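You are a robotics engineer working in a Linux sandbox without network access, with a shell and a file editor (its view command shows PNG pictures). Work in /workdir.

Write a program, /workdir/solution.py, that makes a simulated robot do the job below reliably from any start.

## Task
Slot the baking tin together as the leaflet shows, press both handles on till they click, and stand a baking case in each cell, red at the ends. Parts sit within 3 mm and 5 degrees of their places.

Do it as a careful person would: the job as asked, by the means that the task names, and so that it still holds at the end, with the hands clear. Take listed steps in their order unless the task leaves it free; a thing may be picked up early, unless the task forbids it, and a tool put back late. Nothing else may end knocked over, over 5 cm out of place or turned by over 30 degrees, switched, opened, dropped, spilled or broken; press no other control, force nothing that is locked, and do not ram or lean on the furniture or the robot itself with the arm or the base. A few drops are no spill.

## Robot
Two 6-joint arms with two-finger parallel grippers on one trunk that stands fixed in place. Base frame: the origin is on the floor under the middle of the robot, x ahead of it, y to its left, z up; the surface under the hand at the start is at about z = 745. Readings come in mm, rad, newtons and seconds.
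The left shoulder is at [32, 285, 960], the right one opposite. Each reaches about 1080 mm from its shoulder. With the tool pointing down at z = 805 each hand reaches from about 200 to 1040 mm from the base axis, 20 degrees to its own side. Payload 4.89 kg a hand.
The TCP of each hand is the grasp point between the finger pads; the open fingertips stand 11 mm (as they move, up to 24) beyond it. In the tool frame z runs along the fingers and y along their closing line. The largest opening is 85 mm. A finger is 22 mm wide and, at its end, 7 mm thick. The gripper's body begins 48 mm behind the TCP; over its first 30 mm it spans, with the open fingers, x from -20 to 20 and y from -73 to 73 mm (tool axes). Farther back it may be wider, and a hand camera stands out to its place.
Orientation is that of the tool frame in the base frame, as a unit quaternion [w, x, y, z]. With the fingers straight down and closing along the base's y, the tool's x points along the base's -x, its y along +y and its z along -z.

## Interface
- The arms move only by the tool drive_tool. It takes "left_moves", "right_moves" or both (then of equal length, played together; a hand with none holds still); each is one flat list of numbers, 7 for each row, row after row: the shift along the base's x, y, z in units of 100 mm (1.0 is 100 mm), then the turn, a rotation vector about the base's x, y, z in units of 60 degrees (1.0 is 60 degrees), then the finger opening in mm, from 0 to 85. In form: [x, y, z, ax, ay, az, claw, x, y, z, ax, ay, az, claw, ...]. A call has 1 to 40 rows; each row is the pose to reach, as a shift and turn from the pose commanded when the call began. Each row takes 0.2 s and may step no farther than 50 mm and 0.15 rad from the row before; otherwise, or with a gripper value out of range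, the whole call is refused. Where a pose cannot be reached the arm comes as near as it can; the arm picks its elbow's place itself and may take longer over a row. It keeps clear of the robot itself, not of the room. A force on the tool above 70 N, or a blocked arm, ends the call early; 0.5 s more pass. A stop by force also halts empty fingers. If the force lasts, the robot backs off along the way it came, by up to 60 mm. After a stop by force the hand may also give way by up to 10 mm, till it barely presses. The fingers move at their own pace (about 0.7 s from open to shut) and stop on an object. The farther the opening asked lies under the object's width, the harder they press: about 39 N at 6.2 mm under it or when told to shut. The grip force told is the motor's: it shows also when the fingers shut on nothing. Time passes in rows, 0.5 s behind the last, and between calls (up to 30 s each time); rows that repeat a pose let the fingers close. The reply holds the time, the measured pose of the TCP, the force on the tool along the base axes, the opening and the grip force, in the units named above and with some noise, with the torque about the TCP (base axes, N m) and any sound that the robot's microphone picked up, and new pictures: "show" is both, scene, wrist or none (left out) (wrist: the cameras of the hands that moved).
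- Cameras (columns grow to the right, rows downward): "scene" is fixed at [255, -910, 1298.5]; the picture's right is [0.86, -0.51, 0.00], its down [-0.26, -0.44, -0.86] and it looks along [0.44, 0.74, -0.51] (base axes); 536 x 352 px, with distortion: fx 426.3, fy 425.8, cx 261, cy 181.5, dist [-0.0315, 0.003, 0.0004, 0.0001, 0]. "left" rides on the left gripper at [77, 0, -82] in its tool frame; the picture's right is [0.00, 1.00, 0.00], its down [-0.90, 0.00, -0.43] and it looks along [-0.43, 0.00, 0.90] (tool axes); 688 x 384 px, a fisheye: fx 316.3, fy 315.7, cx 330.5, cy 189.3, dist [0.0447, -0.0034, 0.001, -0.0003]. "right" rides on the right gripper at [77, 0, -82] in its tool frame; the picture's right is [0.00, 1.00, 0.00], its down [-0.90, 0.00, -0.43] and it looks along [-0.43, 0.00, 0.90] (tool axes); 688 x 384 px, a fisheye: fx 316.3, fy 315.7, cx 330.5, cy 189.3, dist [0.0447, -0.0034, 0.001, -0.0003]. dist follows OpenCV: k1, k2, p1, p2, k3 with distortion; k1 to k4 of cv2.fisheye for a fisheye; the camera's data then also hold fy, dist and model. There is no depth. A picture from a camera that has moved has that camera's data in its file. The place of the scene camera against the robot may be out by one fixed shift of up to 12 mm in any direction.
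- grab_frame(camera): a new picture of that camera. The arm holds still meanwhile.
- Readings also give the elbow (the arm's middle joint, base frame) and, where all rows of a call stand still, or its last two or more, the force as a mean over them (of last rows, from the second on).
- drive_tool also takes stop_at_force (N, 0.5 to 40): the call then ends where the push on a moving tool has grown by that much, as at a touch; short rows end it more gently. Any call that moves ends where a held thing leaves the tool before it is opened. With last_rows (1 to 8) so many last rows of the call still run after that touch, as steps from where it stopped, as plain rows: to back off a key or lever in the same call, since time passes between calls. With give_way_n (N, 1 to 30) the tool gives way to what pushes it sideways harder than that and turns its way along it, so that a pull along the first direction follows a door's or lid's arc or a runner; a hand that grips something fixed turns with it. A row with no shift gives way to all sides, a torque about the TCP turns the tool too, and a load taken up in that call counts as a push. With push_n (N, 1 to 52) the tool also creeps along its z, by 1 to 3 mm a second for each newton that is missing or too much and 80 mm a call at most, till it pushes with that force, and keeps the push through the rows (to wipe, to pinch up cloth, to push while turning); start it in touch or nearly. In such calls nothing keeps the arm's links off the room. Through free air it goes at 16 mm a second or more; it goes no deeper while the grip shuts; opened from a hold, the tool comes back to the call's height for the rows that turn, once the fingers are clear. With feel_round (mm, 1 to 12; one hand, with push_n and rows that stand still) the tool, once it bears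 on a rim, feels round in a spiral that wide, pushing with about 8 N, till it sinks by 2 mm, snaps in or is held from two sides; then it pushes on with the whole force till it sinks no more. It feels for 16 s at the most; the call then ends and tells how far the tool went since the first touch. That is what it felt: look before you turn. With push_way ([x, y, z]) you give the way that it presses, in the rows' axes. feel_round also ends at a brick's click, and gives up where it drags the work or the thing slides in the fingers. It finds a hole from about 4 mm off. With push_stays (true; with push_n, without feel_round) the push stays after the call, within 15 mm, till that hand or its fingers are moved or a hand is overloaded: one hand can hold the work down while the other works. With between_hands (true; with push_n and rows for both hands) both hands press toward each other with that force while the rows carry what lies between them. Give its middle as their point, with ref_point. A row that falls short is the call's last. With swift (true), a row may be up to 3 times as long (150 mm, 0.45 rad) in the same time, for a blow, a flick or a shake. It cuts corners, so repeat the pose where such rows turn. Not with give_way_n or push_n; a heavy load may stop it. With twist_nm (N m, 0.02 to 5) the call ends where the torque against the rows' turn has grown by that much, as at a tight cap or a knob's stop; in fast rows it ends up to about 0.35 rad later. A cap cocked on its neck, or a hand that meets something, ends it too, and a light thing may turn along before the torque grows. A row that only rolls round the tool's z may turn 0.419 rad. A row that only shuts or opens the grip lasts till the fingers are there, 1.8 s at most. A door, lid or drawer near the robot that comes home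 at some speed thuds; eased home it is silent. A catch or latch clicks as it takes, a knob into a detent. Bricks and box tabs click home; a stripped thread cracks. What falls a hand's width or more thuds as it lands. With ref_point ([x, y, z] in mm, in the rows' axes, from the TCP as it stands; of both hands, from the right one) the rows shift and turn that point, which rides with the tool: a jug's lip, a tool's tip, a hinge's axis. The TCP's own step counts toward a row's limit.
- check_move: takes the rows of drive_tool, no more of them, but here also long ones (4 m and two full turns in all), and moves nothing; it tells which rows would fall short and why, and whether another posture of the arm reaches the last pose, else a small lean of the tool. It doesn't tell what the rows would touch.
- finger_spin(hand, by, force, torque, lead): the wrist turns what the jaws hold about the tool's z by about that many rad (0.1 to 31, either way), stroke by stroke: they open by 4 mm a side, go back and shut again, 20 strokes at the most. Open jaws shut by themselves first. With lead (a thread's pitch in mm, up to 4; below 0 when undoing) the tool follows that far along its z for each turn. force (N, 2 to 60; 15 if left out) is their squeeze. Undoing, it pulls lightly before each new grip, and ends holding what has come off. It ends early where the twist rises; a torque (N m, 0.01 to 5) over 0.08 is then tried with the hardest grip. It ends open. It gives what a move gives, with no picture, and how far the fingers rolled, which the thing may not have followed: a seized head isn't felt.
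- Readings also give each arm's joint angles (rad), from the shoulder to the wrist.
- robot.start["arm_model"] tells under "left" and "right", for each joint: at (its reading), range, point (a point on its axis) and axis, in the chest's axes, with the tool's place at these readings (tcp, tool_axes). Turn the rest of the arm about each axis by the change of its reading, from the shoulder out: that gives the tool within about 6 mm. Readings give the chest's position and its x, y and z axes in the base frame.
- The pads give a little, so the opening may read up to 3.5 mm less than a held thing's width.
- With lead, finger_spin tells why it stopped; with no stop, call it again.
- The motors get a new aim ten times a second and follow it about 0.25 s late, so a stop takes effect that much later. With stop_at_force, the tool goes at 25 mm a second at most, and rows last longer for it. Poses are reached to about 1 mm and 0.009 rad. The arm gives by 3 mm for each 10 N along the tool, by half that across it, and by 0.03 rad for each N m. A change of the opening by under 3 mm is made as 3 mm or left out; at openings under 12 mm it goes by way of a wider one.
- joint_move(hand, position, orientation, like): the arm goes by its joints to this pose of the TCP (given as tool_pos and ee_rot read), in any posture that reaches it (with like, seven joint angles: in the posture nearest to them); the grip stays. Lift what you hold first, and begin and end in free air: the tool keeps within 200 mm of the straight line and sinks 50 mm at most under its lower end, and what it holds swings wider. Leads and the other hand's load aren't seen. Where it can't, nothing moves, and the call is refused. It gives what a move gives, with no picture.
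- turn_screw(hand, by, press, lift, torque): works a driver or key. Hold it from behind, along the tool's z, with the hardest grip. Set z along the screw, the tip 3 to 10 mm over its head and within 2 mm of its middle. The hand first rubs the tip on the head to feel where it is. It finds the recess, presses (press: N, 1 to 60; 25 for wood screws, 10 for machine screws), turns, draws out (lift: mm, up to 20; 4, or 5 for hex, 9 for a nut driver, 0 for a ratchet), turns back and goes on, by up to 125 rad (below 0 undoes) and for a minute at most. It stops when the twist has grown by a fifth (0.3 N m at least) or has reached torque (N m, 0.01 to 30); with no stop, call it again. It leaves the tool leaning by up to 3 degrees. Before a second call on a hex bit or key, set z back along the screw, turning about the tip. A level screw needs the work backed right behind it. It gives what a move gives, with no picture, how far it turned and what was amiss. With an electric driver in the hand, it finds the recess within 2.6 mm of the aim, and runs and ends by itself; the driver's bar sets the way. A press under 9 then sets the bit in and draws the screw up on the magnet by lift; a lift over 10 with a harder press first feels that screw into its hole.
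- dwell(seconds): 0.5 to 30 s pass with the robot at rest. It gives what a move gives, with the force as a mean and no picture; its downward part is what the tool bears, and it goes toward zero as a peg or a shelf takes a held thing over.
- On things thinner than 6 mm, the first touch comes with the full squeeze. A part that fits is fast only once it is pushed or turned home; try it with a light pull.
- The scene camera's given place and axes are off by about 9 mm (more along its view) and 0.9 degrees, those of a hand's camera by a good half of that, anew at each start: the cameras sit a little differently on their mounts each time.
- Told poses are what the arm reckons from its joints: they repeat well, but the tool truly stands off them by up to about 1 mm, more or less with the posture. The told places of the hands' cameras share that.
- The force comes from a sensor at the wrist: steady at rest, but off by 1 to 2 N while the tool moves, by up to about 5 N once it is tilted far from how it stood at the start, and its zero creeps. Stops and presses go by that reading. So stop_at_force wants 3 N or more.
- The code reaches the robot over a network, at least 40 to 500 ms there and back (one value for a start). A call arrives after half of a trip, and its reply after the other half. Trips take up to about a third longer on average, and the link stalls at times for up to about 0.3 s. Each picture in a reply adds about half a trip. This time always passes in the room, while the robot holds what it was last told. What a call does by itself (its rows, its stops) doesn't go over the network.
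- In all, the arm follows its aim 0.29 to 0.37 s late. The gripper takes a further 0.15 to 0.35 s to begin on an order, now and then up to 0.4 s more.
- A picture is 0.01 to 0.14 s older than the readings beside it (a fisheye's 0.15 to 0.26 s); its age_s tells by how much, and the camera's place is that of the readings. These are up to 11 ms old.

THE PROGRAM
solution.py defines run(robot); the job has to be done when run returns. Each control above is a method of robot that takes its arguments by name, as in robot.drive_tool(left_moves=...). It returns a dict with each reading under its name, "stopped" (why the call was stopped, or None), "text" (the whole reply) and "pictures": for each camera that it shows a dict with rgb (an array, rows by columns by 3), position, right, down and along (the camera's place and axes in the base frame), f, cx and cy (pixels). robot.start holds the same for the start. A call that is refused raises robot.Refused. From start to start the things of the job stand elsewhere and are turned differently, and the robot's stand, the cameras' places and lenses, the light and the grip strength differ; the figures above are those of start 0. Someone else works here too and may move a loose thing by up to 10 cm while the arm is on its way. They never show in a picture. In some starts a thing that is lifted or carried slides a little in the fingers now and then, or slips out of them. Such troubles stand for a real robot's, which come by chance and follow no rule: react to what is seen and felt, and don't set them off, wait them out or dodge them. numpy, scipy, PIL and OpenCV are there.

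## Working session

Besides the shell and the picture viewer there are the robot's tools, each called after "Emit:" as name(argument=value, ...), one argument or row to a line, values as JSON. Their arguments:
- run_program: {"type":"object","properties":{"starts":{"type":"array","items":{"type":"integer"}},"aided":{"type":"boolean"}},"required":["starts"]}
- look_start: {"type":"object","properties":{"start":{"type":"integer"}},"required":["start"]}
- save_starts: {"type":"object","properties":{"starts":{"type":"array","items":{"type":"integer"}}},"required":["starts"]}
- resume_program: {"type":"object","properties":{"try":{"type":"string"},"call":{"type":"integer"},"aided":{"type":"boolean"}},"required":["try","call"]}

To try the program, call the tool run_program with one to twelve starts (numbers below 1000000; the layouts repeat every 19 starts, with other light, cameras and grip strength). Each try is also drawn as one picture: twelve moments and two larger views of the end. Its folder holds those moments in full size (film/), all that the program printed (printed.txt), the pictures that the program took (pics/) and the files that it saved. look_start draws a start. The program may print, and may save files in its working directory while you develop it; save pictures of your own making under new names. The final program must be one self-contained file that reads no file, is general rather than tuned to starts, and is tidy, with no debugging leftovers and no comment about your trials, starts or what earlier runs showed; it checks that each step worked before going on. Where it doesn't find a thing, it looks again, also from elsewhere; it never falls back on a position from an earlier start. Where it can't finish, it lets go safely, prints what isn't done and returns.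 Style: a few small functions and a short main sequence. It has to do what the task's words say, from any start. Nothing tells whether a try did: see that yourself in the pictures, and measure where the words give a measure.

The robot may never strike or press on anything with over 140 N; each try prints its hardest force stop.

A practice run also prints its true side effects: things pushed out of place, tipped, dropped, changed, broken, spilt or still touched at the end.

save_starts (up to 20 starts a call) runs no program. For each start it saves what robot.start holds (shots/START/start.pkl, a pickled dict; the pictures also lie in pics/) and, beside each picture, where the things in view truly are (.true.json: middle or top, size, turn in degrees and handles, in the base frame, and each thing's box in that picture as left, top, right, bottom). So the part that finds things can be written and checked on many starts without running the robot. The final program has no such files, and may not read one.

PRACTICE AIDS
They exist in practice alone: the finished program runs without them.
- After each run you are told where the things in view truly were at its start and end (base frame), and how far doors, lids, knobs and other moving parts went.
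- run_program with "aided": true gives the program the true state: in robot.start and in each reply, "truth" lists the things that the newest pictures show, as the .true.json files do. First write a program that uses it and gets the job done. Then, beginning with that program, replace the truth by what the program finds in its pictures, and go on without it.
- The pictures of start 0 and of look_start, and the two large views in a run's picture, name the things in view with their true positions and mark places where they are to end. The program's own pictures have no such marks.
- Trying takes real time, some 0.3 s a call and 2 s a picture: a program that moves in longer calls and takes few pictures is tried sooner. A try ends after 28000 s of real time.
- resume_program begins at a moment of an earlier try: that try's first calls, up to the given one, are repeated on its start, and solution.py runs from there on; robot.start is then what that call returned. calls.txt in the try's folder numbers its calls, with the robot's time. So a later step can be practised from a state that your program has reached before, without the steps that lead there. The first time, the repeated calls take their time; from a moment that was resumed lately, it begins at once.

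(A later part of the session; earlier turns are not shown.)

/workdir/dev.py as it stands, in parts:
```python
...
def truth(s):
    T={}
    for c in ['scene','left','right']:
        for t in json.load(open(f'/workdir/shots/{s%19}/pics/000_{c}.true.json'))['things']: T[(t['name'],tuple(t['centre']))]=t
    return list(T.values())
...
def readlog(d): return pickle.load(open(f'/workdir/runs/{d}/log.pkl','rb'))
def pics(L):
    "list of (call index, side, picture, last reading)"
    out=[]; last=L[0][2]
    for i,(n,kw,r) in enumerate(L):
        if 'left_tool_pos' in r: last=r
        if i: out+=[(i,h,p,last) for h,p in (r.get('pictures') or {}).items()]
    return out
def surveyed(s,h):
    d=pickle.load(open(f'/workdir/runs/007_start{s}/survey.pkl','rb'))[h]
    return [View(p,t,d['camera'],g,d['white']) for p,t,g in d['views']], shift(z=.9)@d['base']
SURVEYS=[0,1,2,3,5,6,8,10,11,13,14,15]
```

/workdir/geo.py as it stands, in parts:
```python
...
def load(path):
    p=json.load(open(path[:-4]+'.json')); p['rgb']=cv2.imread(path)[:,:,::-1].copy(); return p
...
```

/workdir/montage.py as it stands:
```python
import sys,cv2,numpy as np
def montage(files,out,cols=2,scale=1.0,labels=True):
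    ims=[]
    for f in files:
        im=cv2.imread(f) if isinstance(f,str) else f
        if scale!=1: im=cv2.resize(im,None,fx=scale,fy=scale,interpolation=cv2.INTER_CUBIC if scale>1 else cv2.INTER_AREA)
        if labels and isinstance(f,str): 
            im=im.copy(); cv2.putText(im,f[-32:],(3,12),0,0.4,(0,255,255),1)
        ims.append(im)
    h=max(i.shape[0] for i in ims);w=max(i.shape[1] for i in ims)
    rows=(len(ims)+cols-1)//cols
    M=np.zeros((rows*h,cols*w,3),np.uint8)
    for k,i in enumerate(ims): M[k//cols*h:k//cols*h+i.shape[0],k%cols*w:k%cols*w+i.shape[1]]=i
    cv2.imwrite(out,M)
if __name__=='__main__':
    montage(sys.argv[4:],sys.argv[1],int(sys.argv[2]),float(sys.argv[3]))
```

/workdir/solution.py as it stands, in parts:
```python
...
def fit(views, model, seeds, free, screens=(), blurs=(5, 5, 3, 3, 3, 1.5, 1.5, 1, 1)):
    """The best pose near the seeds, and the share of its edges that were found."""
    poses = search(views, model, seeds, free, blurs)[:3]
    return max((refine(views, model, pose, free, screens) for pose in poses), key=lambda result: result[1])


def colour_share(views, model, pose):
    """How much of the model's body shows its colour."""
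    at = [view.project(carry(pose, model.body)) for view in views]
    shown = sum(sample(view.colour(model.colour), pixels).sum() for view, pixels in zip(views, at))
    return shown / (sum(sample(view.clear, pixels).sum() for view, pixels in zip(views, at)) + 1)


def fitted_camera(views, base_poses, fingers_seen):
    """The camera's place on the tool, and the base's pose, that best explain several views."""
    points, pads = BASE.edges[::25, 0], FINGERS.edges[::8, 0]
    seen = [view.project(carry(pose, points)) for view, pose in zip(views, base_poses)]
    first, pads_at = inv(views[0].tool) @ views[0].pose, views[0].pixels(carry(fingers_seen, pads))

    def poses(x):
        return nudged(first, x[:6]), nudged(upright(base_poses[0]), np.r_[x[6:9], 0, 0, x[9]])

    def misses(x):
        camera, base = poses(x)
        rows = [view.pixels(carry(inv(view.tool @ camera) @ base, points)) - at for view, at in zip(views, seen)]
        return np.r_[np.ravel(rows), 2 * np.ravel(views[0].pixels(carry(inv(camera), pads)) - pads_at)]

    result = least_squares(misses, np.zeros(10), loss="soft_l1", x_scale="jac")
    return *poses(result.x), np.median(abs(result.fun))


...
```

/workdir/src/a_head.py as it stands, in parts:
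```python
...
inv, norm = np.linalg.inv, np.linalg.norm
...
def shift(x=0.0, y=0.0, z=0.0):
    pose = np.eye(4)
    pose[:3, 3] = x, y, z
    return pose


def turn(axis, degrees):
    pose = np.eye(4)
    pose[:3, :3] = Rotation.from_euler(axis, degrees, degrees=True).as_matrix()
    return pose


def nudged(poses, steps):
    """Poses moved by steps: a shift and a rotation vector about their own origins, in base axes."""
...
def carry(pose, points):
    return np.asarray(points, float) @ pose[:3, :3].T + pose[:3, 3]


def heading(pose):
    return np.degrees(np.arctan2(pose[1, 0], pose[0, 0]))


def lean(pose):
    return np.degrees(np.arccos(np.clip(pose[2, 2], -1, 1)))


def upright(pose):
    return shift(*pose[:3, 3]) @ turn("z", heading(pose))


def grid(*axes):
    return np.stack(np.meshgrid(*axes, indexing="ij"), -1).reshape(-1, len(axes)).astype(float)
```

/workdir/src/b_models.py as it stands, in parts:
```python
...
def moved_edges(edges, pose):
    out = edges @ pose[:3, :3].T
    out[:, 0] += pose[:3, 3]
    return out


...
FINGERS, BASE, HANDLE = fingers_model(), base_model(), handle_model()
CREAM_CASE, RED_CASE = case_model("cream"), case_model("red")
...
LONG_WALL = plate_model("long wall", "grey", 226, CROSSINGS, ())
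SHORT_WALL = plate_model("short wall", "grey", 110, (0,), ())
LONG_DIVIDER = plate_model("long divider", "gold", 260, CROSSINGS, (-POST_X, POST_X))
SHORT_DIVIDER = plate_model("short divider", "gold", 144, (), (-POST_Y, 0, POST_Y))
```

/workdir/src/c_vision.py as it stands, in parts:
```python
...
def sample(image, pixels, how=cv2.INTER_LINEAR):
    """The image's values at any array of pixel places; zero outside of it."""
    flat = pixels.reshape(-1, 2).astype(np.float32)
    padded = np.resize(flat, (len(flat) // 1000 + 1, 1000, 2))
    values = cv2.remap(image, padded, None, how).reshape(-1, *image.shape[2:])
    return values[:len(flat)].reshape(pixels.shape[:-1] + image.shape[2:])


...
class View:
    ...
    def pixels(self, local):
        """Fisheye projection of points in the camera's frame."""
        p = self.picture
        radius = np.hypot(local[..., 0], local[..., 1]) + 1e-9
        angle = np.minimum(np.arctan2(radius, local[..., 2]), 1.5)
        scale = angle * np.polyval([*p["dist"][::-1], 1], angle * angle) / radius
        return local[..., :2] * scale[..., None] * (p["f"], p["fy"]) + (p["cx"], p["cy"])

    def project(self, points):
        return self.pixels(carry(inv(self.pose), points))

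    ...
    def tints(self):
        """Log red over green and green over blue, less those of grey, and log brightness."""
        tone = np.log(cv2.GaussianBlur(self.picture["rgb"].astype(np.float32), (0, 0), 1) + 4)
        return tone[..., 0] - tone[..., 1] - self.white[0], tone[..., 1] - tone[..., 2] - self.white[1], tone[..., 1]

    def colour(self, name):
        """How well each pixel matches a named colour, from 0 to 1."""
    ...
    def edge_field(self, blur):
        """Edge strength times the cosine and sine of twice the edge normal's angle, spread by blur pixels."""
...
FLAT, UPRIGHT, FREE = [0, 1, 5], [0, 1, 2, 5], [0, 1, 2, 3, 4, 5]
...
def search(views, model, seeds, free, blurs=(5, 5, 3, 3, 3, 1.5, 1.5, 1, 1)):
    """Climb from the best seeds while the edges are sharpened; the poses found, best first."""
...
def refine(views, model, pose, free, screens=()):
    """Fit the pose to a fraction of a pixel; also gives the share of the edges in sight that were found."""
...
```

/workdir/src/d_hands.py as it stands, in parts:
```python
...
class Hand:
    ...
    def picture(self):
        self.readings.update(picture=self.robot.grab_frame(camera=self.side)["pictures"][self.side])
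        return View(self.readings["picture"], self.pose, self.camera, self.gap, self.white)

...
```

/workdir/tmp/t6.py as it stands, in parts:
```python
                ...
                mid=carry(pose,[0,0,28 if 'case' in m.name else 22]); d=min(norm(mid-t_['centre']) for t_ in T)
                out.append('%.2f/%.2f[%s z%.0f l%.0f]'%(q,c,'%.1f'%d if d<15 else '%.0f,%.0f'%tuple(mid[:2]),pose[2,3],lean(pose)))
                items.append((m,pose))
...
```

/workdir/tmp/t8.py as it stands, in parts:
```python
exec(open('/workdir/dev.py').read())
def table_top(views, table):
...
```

View /workdir/tmp/a.png

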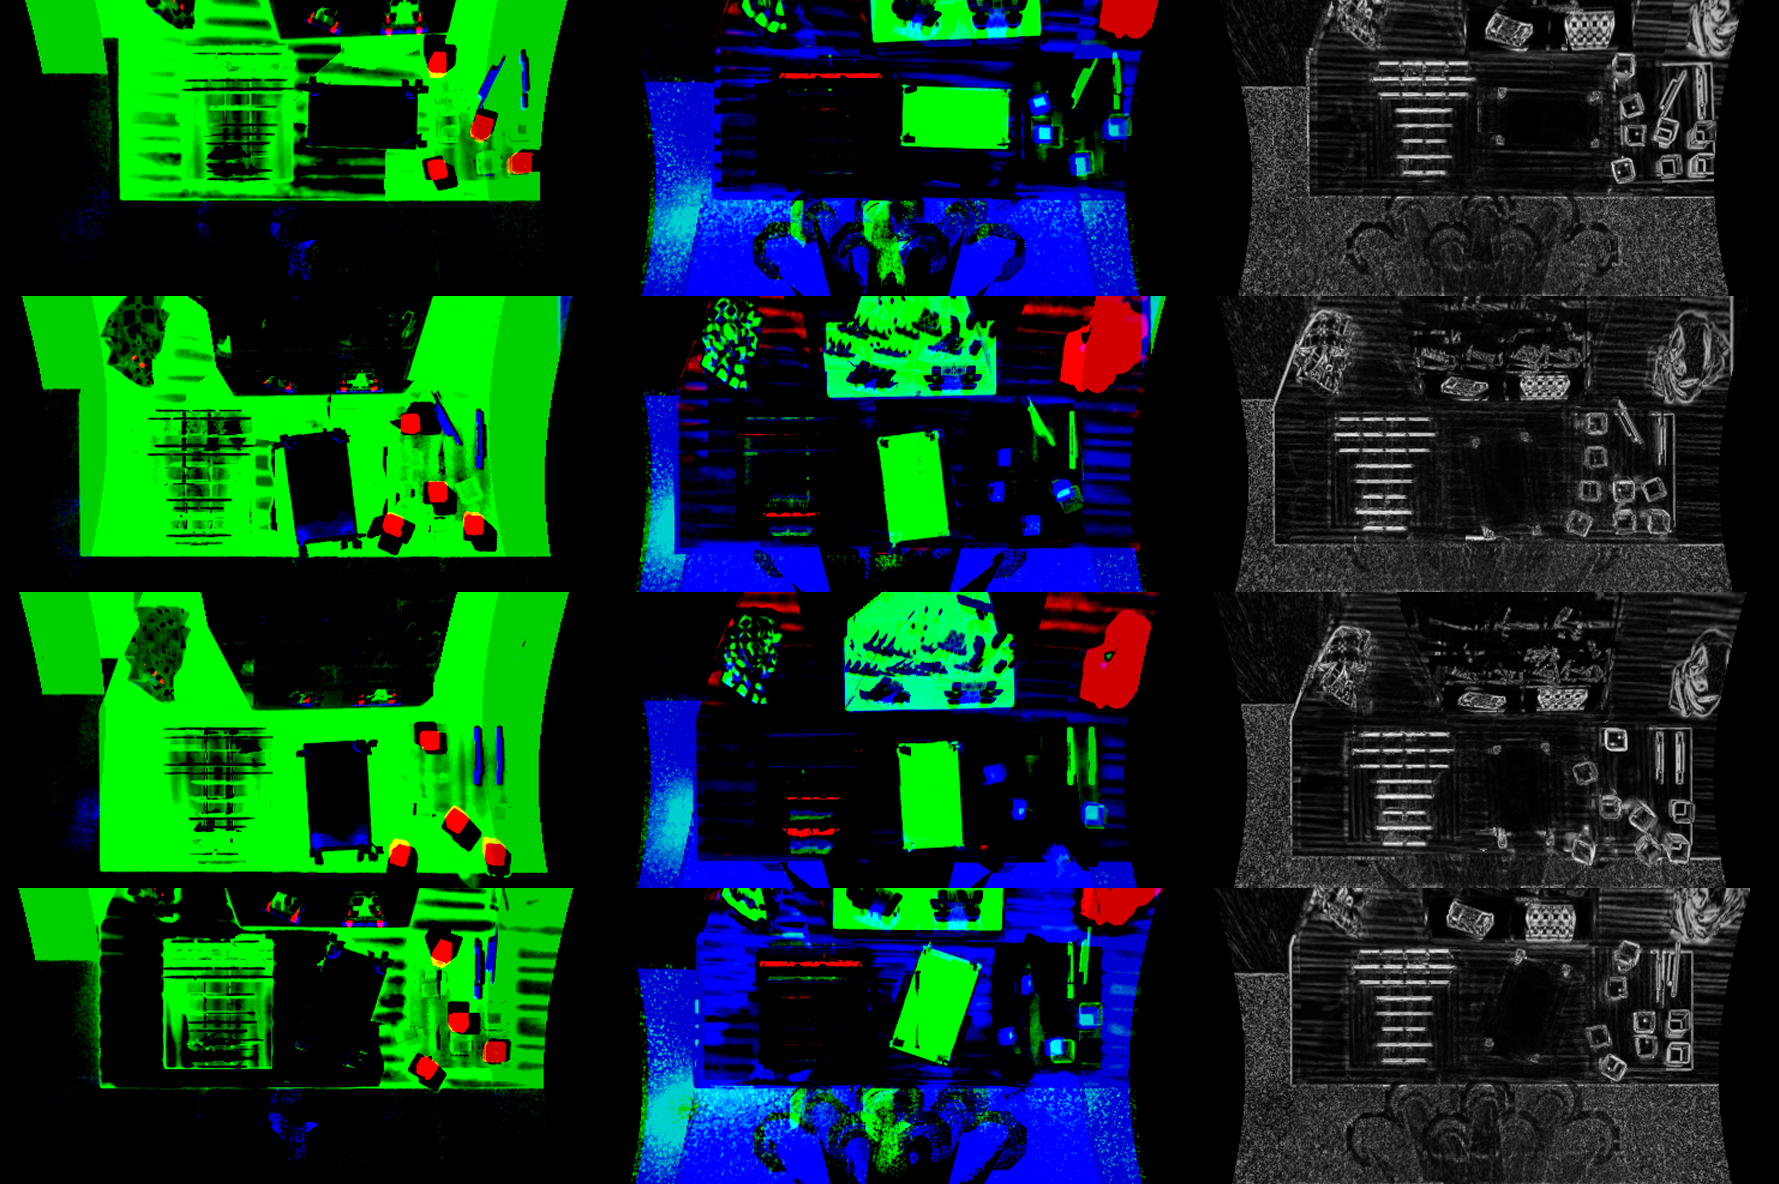

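```bash
cd /workdir; cat > src/c_vision2.py <<'E'
# ---------------------------------------------------------------- finding things on the table

TABLE, BOARD, CELL = 745.0, 10.0, 3.0
PLAN = np.stack(np.meshgrid(np.arange(240, 930, CELL), np.arange(-720, 720, CELL), indexing="ij"), -1)


def edge_plan(views, height):
    """A map of the edges that all views agree on at that height; a value's phase is twice the edge's heading."""
    points = np.dstack([PLAN, np.full(PLAN.shape[:2], height)])
    total = weight = 0
    for view in views:
        at = view.project(points)
        ahead = np.gradient(at, axis=0) @ (1, 1j)
        seen = sample(view.clear, at) * abs(ahead) ** 2
        total += seen * -(sample(view.edge_field(1), at) @ (1, -1j)) * (ahead / abs(ahead)) ** 2
        weight += seen
    return total / (weight + 1)


def footprints(plan, size, count):
    """The places and headings where the outline of a rectangle best fits the map, as (score, pose)."""
    half = np.divide(size, 2)
    radius = int(norm(half + 15) / CELL) + 1
    ticks = np.arange(-radius, radius + 1) * CELL
    best, angles = np.zeros(plan.shape), np.zeros(plan.shape)
    for angle in np.arange(-90, 90, min(10, 400 / size[0])):
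        beyond = abs(grid(ticks, ticks) @ turn("z", angle)[:2, :2]) - half
        sides = np.exp(-beyond[:, ::-1] ** 2 / 8) * np.select([beyond < 0, beyond < 15], [1, -0.4])
        kernel = (sides @ (1, -1)).reshape(len(ticks), -1) / sides.clip(0).sum()
        match = cv2.filter2D((plan * np.exp(-2j * np.radians(angle))).real, -1, kernel, borderType=cv2.BORDER_CONSTANT)
        angles[match > best] = angle
        best = np.maximum(best, match)
    found = []
    for _ in range(count):
        index = np.unravel_index(best.argmax(), best.shape)
        found.append((best[index], shift(*PLAN[index]) @ turn("z", angles[index])))
        best[(abs((PLAN - PLAN[index]) @ found[-1][1][:2, :2]) < np.maximum(half, 12)).all(2)] = 0
    return found


def fit(views, model, seeds, free, screens=(), blurs=(5, 5, 3, 3, 3, 1.5, 1.5, 1, 1)):
    """The best pose near the seeds, and the share of its edges that were found."""
    poses = search(views, model, seeds, free, blurs)[:3]
    return max((refine(views, model, pose, free, screens) for pose in poses), key=lambda result: result[1])


def colour_share(views, model, pose):
    """How much of the model's body shows its colour."""
    at = [view.project(carry(pose, model.body)) for view in views]
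    shown = sum(sample(view.colour(model.colour), pixels).sum() for view, pixels in zip(views, at))
    return shown / (sum(sample(view.clear, pixels).sum() for view, pixels in zip(views, at)) + 1)


def fitted_camera(views, base_poses, fingers_seen):
    """The camera's place on the tool, and the base's pose, that best explain several views."""
    points, pads = BASE.edges[::25, 0], FINGERS.edges[::8, 0]
    seen = [view.project(carry(pose, points)) for view, pose in zip(views, base_poses)]
    first, pads_at = inv(views[0].tool) @ views[0].pose, views[0].pixels(carry(fingers_seen, pads))

    def poses(x):
        return nudged(first, x[:6]), nudged(upright(base_poses[0]), np.r_[x[6:9], 0, 0, x[9]])

    def misses(x):
        camera, base = poses(x)
        rows = [view.pixels(carry(inv(view.tool @ camera) @ base, points)) - at for view, at in zip(views, seen)]
        return np.r_[np.ravel(rows), 2 * np.ravel(views[0].pixels(carry(inv(camera), pads)) - pads_at)]

    result = least_squares(misses, np.zeros(10), loss="soft_l1", x_scale="jac")
    return *poses(result.x), np.median(abs(result.fun))


def nearest(views, model, pose, count=4):
    """The views that show most of the model."""
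    points = carry(pose, model.body)
    shown = [sample(v.clear, v.project(points)).mean() / norm(v.pose[:3, 3] - pose[:3, 3]) ** 2 for v in views]
    return [views[i] for i in np.argsort(shown)[::-1][:count] if shown[i] > 0] or views[:1]


def resting(model, rest):
    """The model turned by rest, set down on z = 0 round the origin; also its footprint and that outline's height."""
    edges = moved_edges(model.edges, rest)
    low, high = edges[:, 0].min(0), edges[:, 0].max(0)
    rim = (edges[:, 2:, 2].max(1) > 0.9) & (abs(edges[:, 1, 2]) < 0.2)
    return shift(*(-(low + high)[:2] / 2), -low[2]) @ rest, (high - low)[:2], edges[rim, 0, 2].mean() - low[2]


def find(views, model, rests, heights, count):
    """Where the views show the model resting in one of these ways at one of these heights, as (share, pose)."""
    found = []
    for rest in rests:
        rest, size, rim = resting(model, rest)
        spots = [(score, shift(z=z) @ spot) for z in heights for score, spot in footprints(edge_plan(views, z + rim), size, count)]
        for score, spot in sorted(spots, key=lambda item: -item[0])[:count]:
            seeds = [spot @ turn("z", yaw) @ rest for yaw in range(0, 360, 90 if size[0] < 60 else 180)]
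            pose, share = fit(nearest(views, model, seeds[0]), model, seeds, FREE)
            found.append((share, pose, score))
    return sorted(found, key=lambda item: -item[0])
E
cat > tmp/t9.py <<'E'
exec(open('/workdir/dev.py').read())
ims=[]
for s in [0,5,11,14]:
    V=surveyed(s,'left')[0]+surveyed(s,'right')[0]; z=surveyed(s,'left')[1][2,3]; T=truth(s)
    if s==0:
        for h in (3,22,54,66):
            P=edge_plan(V,z+h); ims.append((np.dstack([P.real.clip(0),abs(P.imag),(-P.real).clip(0)])*255).clip(0,255).astype(np.uint8)[::-1,::-1])
    for m,rest,hs,n in [(BASE,np.eye(4),[0],3),(LONG_WALL,np.eye(4),[10],5),(SHORT_WALL,np.eye(4),[10],10),(HANDLE,np.eye(4),[10],5),(HANDLE,turn('x',90),[10],4),(RED_CASE,np.eye(4),[10],12),(RED_CASE,turn('x',86),[0],4)]:
        r,size,rim=resting(m,rest); t=time.time()
        F=footprints(edge_plan(V,z+hs[0]+rim),size,n); out=[]
        for sc,p in F:
            t_=min(T,key=lambda t:norm(p[:2,3]-t['centre'][:2])); d=norm(p[:2,3]-t_['centre'][:2])
            out.append('%.2f[%s]'%(sc,t_['name'][:7]+' %.0f'%d if d<15 else '%.0f,%.0f'%tuple(p[:2,3])))
        print(s,m.name[:8],size.round(),'%.0f'%rim,' '.join(out),'%.1fs'%(time.time()-t))
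montage(ims,'tmp/a.png',2,1.5)
E
python3 tmp/t9.py
```

```text
0 tin base [272. 156.] 20 0.29[short d 4] 0.28[tin bas 3] 0.22[759,147] 0.8s
0 long wal [226.   3.] 42 0.60[long ti 1] 0.59[long di 13] 0.54[long ti 2] 0.42[702,129] 0.40[short d 10] 0.8s
0 short wa [110.   3.] 43 0.65[short d 14] 0.61[short d 13] 0.60[783,75] 0.58[744,87] 0.58[long ti 1] 0.58[short t 1] 0.58[short t 1] 0.57[783,216] 0.57[long di 1] 0.56[744,201] 0.6s
0 handle [142.  14.] 13 0.44[768,-558] 0.44[786,87] 0.37[783,195] 0.34[882,-276] 0.34[short d 3] 0.4s
0 handle [142.  23.] 14 0.42[768,-564] 0.39[765,96] 0.36[765,198] 0.36[804,93] 0.5s
0 red baki [47. 47.] 56 0.50[red bak 1] 0.46[red bak 2] 0.46[810,-354] 0.39[cream b 3] 0.37[cream b 3] 0.36[cream b 3] 0.35[red bak 2] 0.33[cream b 7] 0.25[900,-294] 0.25[897,-243] 0.23[756,-351] 0.22[564,-531] 0.3s
0 red baki [47. 59.] 43 0.39[red bak 2] 0.38[red bak 2] 0.35[red bak 1] 0.30[cream b 1] 0.3s
5 tin base [272. 156.] 20 0.36[short d 4] 0.26[short t 12] 0.25[477,456] 0.9s
5 long wal [226.   3.] 42 0.62[long di 14] 0.60[long ti 1] 0.55[long ti 1] 0.44[792,489] 0.42[short d 14] 0.8s
5 short wa [110.   3.] 43 0.65[short d 14] 0.64[short d 14] 0.61[633,177] 0.61[short t 1] 0.60[633,315] 0.58[short d 14] 0.58[short t 1] 0.58[594,303] 0.57[long di 1] 0.57[long ti 1] 0.5s
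5 handle [142.  14.] 13 0.50[621,-453] 0.39[663,-363] 0.34[681,282] 0.33[636,186] 0.33[681,207] 0.4s
5 handle [142.  23.] 14 0.39[621,-453] 0.36[627,-474] 0.36[666,-366] 0.33[804,-462] 0.4s
5 red baki [47. 47.] 56 0.52[660,-285] 0.52[red bak 1] 0.45[red bak 2] 0.44[red bak 1] 0.40[cream b 1] 0.35[cream b 1] 0.35[cream b 2] 0.34[cream b 1] 0.26[744,-117] 0.23[750,-177] 0.22[732,-501] 0.22[498,273] 0.2s
5 red baki [47. 59.] 43 0.35[756,-129] 0.34[red bak 6] 0.33[756,-186] 0.32[red bak 4] 0.2s
11 tin base [272. 156.] 20 0.35[long ti 3] 0.28[432,408] 0.27[short d 9] 1.0s
11 long wal [226.   3.] 42 0.62[long ti 4] 0.60[long di 9] 0.59[long ti 0] 0.45[short d 9] 0.40[507,216] 0.7s
11 short wa [110.   3.] 43 0.68[short d 12] 0.61[short d 12] 0.60[624,135] 0.59[582,261] 0.59[624,252] 0.59[582,129] 0.58[long di 0] 0.58[short d 12] 0.58[long ti 3] 0.57[561,-489] 0.5s
11 handle [142.  14.] 13 0.48[570,-504] 0.45[570,-447] 0.34[627,243] 0.32[633,159] 0.32[582,135] 0.4s
11 handle [142.  23.] 14 0.35[570,-504] 0.35[570,-447] 0.35[576,-522] 0.34[753,-513] 0.4s
11 red baki [47. 47.] 56 0.53[609,-336] 0.48[red bak 3] 0.42[red bak 1] 0.40[cream b 1] 0.39[red bak 14] 0.39[cream b 1] 0.32[cream b 2] 0.28[cream b 11] 0.26[384,-495] 0.25[555,-462] 0.24[498,231] 0.23[450,228] 0.3s
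11 red baki [47. 59.] 43 0.38[609,-333] 0.36[red bak 4] 0.33[red bak 8] 0.31[711,-174] 0.2s
14 tin base [272. 156.] 20 0.29[short d 6] 0.25[660,408] 0.23[759,195] 0.9s
14 long wal [226.   3.] 42 0.59[long ti 0] 0.59[783,180] 0.53[long ti 0] 0.44[849,-105] 0.41[588,174] 0.8s
14 short wa [110.   3.] 43 0.62[short d 12] 0.61[short d 9] 0.60[783,129] 0.58[744,138] 0.58[783,261] 0.57[short t 0] 0.57[744,252] 0.57[short t 0] 0.57[long ti 0] 0.55[short d 12] 0.5s
14 handle [142.  14.] 13 0.44[768,-447] 0.42[786,138] 0.38[870,-171] 0.38[771,-459] 0.35[786,243] 0.4s
14 handle [142.  23.] 14 0.39[768,-450] 0.36[765,147] 0.36[765,243] 0.32[804,147] 0.4s
14 red baki [47. 47.] 56 0.53[red bak 2] 0.52[red bak 1] 0.49[red bak 2] 0.48[810,-363] 0.42[cream b 2] 0.40[cream b 1] 0.39[cream b 2] 0.34[cream b 2] 0.29[885,9] 0.27[888,-138] 0.25[888,-201] 0.24[900,54] 0.3s
14 red baki [47. 59.] 43 0.40[red bak 2] 0.39[red bak 8] 0.32[red bak 6] 0.31[816,-369] 0.2s
```

View /workdir/tmp/a.png

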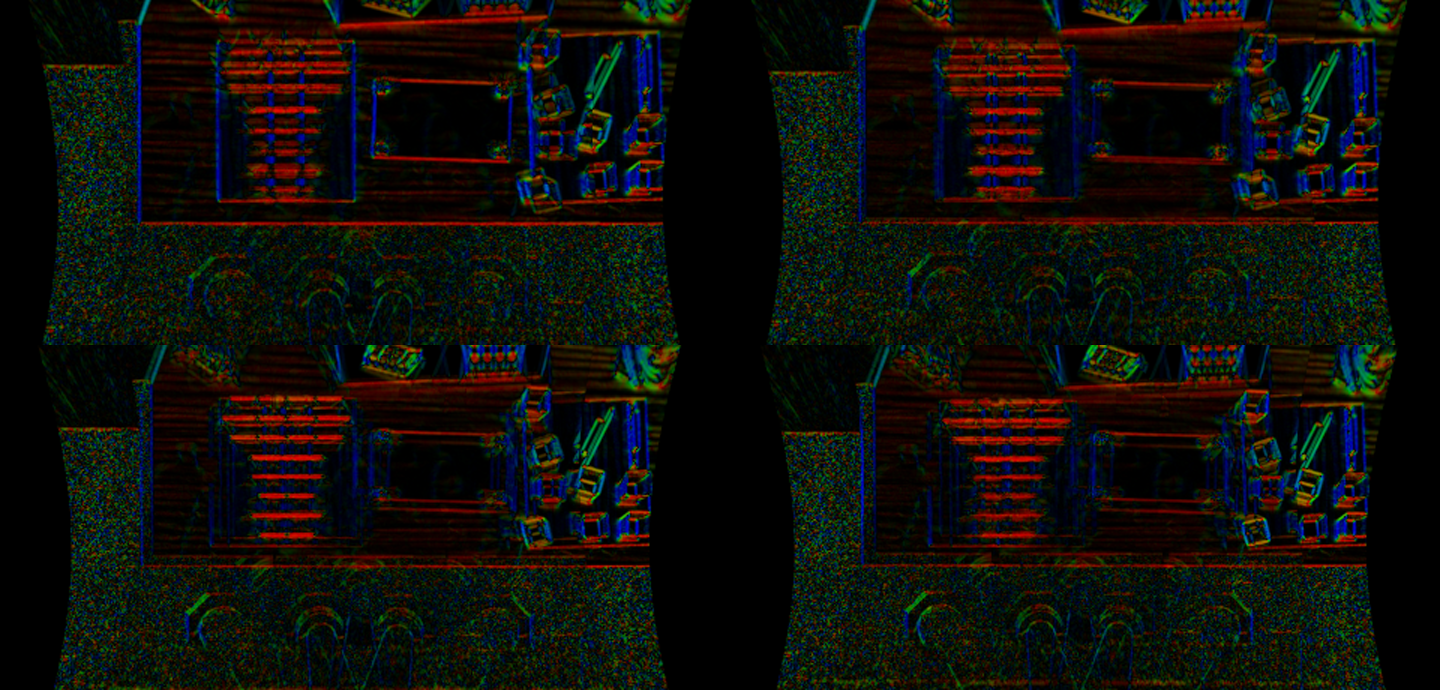

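```bash
cd /workdir; sed -i 's/edges\[rim, 0, 2\].mean() - low\[2\]/np.median(edges[rim, 0, 2]) - low[2]/' src/c_vision2.py
cat > tmp/t10.py <<'E'
exec(open('/workdir/dev.py').read())
names={LONG_WALL:'long tin wall',SHORT_WALL:'short tin wall',LONG_DIVIDER:'long divider',SHORT_DIVIDER:'short divider'}
R={}
for s in map(int,sys.argv[2:]):
    V=surveyed(s,'left')[0]+surveyed(s,'right')[0]; z=surveyed(s,'left')[1][2,3]; t=time.time()
    I=np.eye(4)
    for m,rests,hs,n in [(BASE,[I],[0],6),(LONG_WALL,[I],[10],5),(SHORT_WALL,[I],[10],14),(LONG_DIVIDER,[I],[10],4),(SHORT_DIVIDER,[I],[10],10),(HANDLE,[I,turn('x',90)],[10],12),(RED_CASE,[I,turn('x',86)],[0,10],14),(CREAM_CASE,[I,turn('x',86)],[0,10],14)]:
        R[s,m.name]=find(V,m,rests,[z+h for h in hs],n)
    print(s,time.time()-t)
pickle.dump(R,open(f'tmp/R{sys.argv[1]}.pkl','wb'))
E
export OMP_NUM_THREADS=1; (python3 tmp/t10.py a 0 1 2 3 5 6 & python3 tmp/t10.py b 8 10 11 13 14 15; wait) | tr '\n' ' '
cat > tmp/t11.py <<'E'
exec(open('/workdir/dev.py').read())
R={**pickle.load(open('tmp/Ra.pkl','rb')),**pickle.load(open('tmp/Rb.pkl','rb'))}
names={LONG_WALL:'long tin wall',SHORT_WALL:'short tin wall',LONG_DIVIDER:'long divider',SHORT_DIVIDER:'short divider',BASE:'tin base'}
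from collections import defaultdict
S=defaultdict(list)
for s in SURVEYS:
    V=surveyed(s,'left')[0]+surveyed(s,'right')[0]; T=truth(s)
    for m in names:
        for q,p,sc in R[s,m.name]:
            mid=carry(p,[0,0,22]); t=min(T,key=lambda t:norm(mid[:2]-t['centre'][:2])); d=norm(mid[:2]-t['centre'][:2])
            on=[t for t in T if ('wall' in t['name'] or 'div' in t['name']) and abs(carry(inv(p),t['centre'])[1])<6 and abs(carry(inv(p),t['centre'])[0])<130]
            lab='TRUE' if d<8 and t['name']==names[m] else 'on '+on[0]['name'] if on and m is not BASE else 'other'
            W=nearest(V,m,p)
            tt=np.concatenate([sample(np.dstack((*v.tints(),v.clear)),v.project(carry(p,m.body))) for v in W]); tt=tt[tt[:,3]>.9]
            S[m.name,lab].append((q,colour_share(W,m,p),*(np.median(tt[:,:2],0) if len(tt) else (0,0)),lean(p),sc))
for k in sorted(S):
    a=np.array(S[k]); print(k,len(a),' '.join('%s %.2f-%.2f'%(n,*np.percentile(a[:,i],[0,100])) for i,n in enumerate(['share','col','rg','gb','lean','sc'])))
E
python3 tmp/t11.py
```

```text
0 40.653645753860474 1 48.07115387916565 2 45.1206374168396 3 47.089715003967285 5 45.819509983062744 6 44.5111198425293 8 48.02396845817566 10 43.3064649105072 11 45.8589563369751 13 47.794962882995605 14 43.61312294006348 15 46.26374554634094 ('long divider', 'TRUE') 12 share 0.60-0.85 col 0.60-0.93 rg 0.24-0.40 gb 0.46-0.76 lean 0.10-5.97 sc 0.58-0.62
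('long divider', 'on long tin wall') 23 share 0.51-0.67 col 0.00-0.01 rg 0.06-0.19 gb 0.04-0.16 lean 0.04-13.81 sc 0.45-0.54
('long divider', 'on short divider') 1 share 0.37-0.37 col 0.62-0.62 rg 0.34-0.34 gb 0.61-0.61 lean 8.51-8.51 sc 0.39-0.39
('long divider', 'other') 12 share 0.28-0.67 col 0.00-0.33 rg 0.10-0.30 gb 0.16-0.40 lean 3.72-29.40 sc 0.38-0.49
('long wall', 'TRUE') 24 share 0.60-0.86 col 0.42-0.98 rg 0.05-0.18 gb 0.02-0.15 lean 0.06-16.45 sc 0.52-0.63
('long wall', 'on long divider') 8 share 0.64-0.83 col 0.00-0.17 rg 0.23-0.26 gb 0.46-0.51 lean 0.44-10.18 sc 0.57-0.62
('long wall', 'on short divider') 16 share 0.37-0.57 col 0.00-0.20 rg 0.19-0.26 gb 0.26-0.44 lean 0.29-19.90 sc 0.38-0.45
('long wall', 'other') 12 share 0.30-0.73 col 0.00-0.98 rg 0.04-0.27 gb 0.06-0.50 lean 5.33-33.15 sc 0.38-0.59
('short divider', 'TRUE') 36 share 0.49-0.89 col 0.49-0.98 rg 0.20-0.42 gb 0.43-0.85 lean 0.26-12.18 sc 0.50-0.69
('short divider', 'on long divider') 22 share 0.40-0.81 col 0.60-0.98 rg 0.23-0.38 gb 0.45-0.77 lean 0.51-19.58 sc 0.54-0.61
('short divider', 'on long tin wall') 39 share 0.40-0.79 col 0.00-0.07 rg 0.05-0.16 gb 0.03-0.12 lean 0.21-27.36 sc 0.49-0.60
('short divider', 'on short tin wall') 4 share 0.43-0.52 col 0.00-0.02 rg 0.06-0.10 gb 0.04-0.07 lean 4.45-9.43 sc 0.48-0.50
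('short divider', 'other') 19 share 0.31-0.73 col 0.00-0.88 rg 0.06-0.31 gb 0.07-0.58 lean 7.05-36.52 sc 0.46-0.57
('short wall', 'TRUE') 21 share 0.49-0.79 col 0.93-0.99 rg 0.02-0.09 gb 0.01-0.07 lean 0.47-19.92 sc 0.49-0.62
('short wall', 'on long divider') 24 share 0.46-0.83 col 0.00-0.25 rg 0.15-0.28 gb 0.35-0.57 lean 0.22-12.05 sc 0.53-0.62
('short wall', 'on long tin wall') 63 share 0.54-0.80 col 0.47-0.99 rg 0.05-0.18 gb 0.02-0.15 lean 0.18-24.05 sc 0.49-0.62
('short wall', 'on short divider') 34 share 0.54-0.80 col 0.00-0.28 rg 0.09-0.27 gb 0.32-0.53 lean 0.11-22.72 sc 0.52-0.68
('short wall', 'other') 26 share 0.38-0.88 col 0.00-0.99 rg 0.04-0.30 gb 0.04-0.54 lean 16.60-39.89 sc 0.48-0.62
('tin base', 'TRUE') 12 share 0.59-0.76 col 0.96-0.99 rg -0.01-0.01 gb -0.01-0.00 lean 0.09-0.51 sc 0.39-0.49
('tin base', 'other') 60 share 0.11-0.35 col 0.00-0.63 rg 0.00-0.29 gb 0.01-0.36 lean 0.35-13.14 sc 0.23-0.38
```

```bash
cd /workdir; cat > tmp/t12.py <<'E'
exec(open('/workdir/dev.py').read())
R={**pickle.load(open('tmp/Ra.pkl','rb')),**pickle.load(open('tmp/Rb.pkl','rb'))}
for s in SURVEYS:
    V=surveyed(s,'left')[0]+surveyed(s,'right')[0]; T=truth(s); b=[t for t in T if t['name']=='tin base'][0]
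    for m in (HANDLE,RED_CASE,CREAM_CASE):
        out=[];kept=[]
        F=[(q,p,colour_share(nearest(V,m,p),m,p)) for q,p,sc in R[s,m.name]]
        for q,p,c in sorted(F,key=lambda f:-f[0]*(.5+f[2])):
            mid=carry(p,[0,0,8 if m is HANDLE else 28])
            if any(norm(mid-k)<(12 if m is HANDLE else 30) for k in kept) or c<.25: continue
            kept.append(mid); t=min(T,key=lambda t:norm(mid-t['centre'])); d=norm(mid-t['centre'])
            out.append('%d/%d[%s l%.0f]'%(q*100,c*100,'%s%.0f t%d'%(t['name'][0],d,t['tilt']) if d<15 else '%.0f,%.0f,%.0f'%tuple(mid),lean(p)))
        print(s,m.name[:3],' '.join(out[:4 if m is HANDLE else 5]))
E
python3 tmp/t12.py
```

```text
0 han 77/97[764,-482,779 l82] 71/73[775,-565,760 l1] 39/55[777,-575,750 l115] 37/60[904,-280,752 l35]
0 red 75/96[r3 t0 l2] 65/97[813,-354,780 l3] 65/96[r3 t0 l1] 61/96[r4 t0 l1]
0 cre 67/87[c7 t0 l10] 63/95[c7 t0 l15] 63/88[c6 t0 l8] 41/91[656,-565,782 l73]
1 han 73/97[619,-406,766 l1] 65/97[619,-352,766 l1] 43/72[619,-355,749 l70] 52/48[753,-85,763 l73]
1 red 61/97[r2 t0 l4] 61/98[r2 t0 l3] 60/98[673,-198,779 l0] 58/96[r2 t0 l3]
1 cre 53/94[c10 t0 l13] 56/85[c2 t0 l1] 50/85[c3 t0 l2] 43/74[763,-113,779 l107] 42/70[765,-70,776 l93]
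2 han 61/90[728,-456,767 l3] 55/93[733,-511,764 l7] 57/58[743,-515,742 l77] 45/53[726,-465,758 l93]
2 red 79/96[528,-508,768 l10] 65/96[r4 t0 l1] 61/97[772,-315,783 l3] 59/96[r3 t0 l2]
2 cre 56/93[c9 t0 l15] 49/79[c4 t0 l9] 50/68[c8 t0 l7] 46/58[881,-238,772 l93] 41/54[873,-182,786 l59]
3 han 73/96[656,-361,763 l89] 70/88[620,-300,763 l2] 51/76[653,-362,776 l7] 55/44[749,-21,755 l78]
3 red 63/98[r2 t0 l3] 61/98[687,-211,780 l3] 60/98[r2 t0 l2] 58/98[r3 t0 l2]
3 cre 53/87[c5 t0 l8] 52/86[c1 t0 l2] 52/87[c2 t0 l4] 45/79[c2 t0 l6] 49/64[758,-7,776 l84]
5 han 84/95[620,-455,763 l1] 79/89[669,-370,761 l91] 61/47[745,-171,760 l79] 58/38[736,-141,761 l10]
5 red 73/98[r1 t0 l2] 73/97[r1 t0 l2] 68/98[r4 t0 l2] 63/98[660,-285,781 l1]
5 cre 64/88[c5 t0 l7] 61/88[c11 t0 l12] 58/81[c1 t0 l2] 54/76[c2 t0 l5] 55/69[755,-184,779 l92]
6 han 76/98[713,-406,760 l90] 72/97[670,-360,763 l1] 43/42[864,-89,787 l68] 35/63[813,-82,762 l25]
6 red 72/96[799,-284,771 l2] 65/98[r0 t0 l3] 63/96[r3 t0 l1] 61/98[r3 t0 l1]
6 cre 61/91[c5 t0 l8] 59/81[c2 t0 l2] 54/87[833,-70,773 l91] 52/80[c4 t0 l4] 59/56[829,-39,772 l93]
8 han 82/94[670,-345,764 l2] 81/91[670,-400,765 l1] 45/44[863,-55,777 l131] 32/64[802,-64,765 l22]
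8 red 73/98[r1 t87 l88] 67/98[r1 t0 l2] 66/98[738,-252,782 l2] 66/96[r2 t0 l1]
8 cre 68/94[c6 t0 l7] 57/84[c2 t0 l2] 59/70[828,-92,773 l84] 53/69[820,-39,773 l25]
10 han 75/90[670,-449,764 l7] 68/90[668,-505,761 l10] 34/54[800,-199,763 l26]
10 red 81/96[458,-496,769 l12] 66/98[803,-371,765 l85] 63/98[r6 t0 l2] 59/97[r3 t0 l2]
10 cre 77/96[c7 t0 l16] 59/93[c8 t0 l18] 51/75[c3 t0 l3] 51/70[c4 t0 l2] 52/60[809,-159,780 l81]
11 han 71/94[570,-506,758 l3] 68/90[570,-450,764 l1] 48/45[570,-449,751 l99] 43/43[695,-190,752 l93]
11 red 66/98[610,-335,778 l0] 65/97[r1 t21 l22] 64/97[r2 t0 l4] 61/97[r2 t0 l3]
11 cre 69/96[c12 t0 l14] 56/65[717,-230,775 l80] 52/72[c3 t0 l12] 45/78[c5 t0 l10] 50/60[714,-172,779 l89]
13 han 71/90[770,-399,765 l3] 73/83[770,-454,763 l1] 52/47[784,-463,759 l97] 60/25[884,-158,773 l62]
13 red 80/97[r3 t0 l1] 66/98[r2 t0 l1] 66/98[r2 t0 l1] 59/93[810,-285,782 l1]
13 cre 73/94[c3 t0 l1] 54/82[c2 t0 l5] 49/82[c1 t0 l2] 35/83[c15 t0 l78] 37/67[664,-472,759 l89]
14 han 73/96[786,-486,766 l88] 73/81[771,-449,764 l7] 60/44[885,-183,755 l122] 43/67[884,-158,767 l32]
14 red 73/98[811,-363,783 l2] 73/98[r3 t0 l0] 72/96[r12 t0 l7] 72/96[r4 t0 l1]
14 cre 77/95[c12 t0 l12] 74/91[c7 t0 l8] 54/64[908,-144,784 l93] 51/69[c2 t0 l3]
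15 han 79/94[770,-405,763 l1] 78/94[790,-336,761 l91] 47/49[906,-61,756 l125] 31/48[903,-14,761 l33]
15 red 68/98[834,-195,782 l3] 67/98[r3 t0 l2] 63/98[r2 t0 l1] 63/98[r0 t28 l29]
15 cre 60/93[c5 t0 l12] 59/83[c1 t0 l1] 52/85[c3 t0 l9] 55/72[c5 t0 l1] 48/65[930,-79,779 l57]
```

```bash
cd /workdir; cat > tmp/t13.py <<'E'
exec(open('/workdir/dev.py').read())
ims=[]
for s in [0,2,5,10,14]:
    V=surveyed(s,'left')[0]+surveyed(s,'right')[0]; T=[t for t in truth(s) if 'cream' in t['name']]
    for t in T[1:4]:
        p=shift(*t['centre'])@turn('z',t['yaw'])@shift(z=-28)
        for v in nearest(V,CREAM_CASE,p,3):
            c=v.project(np.array(t['centre'])).astype(int); im=cv2.getRectSubPix(v.picture['rgb'][:,:,::-1].copy(),(64,64),tuple(map(float,c)))
            ims.append(cv2.resize(im,None,fx=3,fy=3,interpolation=cv2.INTER_CUBIC))
montage(ims,'tmp/a.png',9)
L=readlog('006_start8'); P={i:p for i,h,p,r in pics(L)}
montage([P[33]['rgb'][:200,380:620,::-1].copy(),P[169]['rgb'][30:230,0:240,::-1].copy()],'tmp/b.png',2,3)
E
python3 tmp/t13.py
```

```text
(no output)
```

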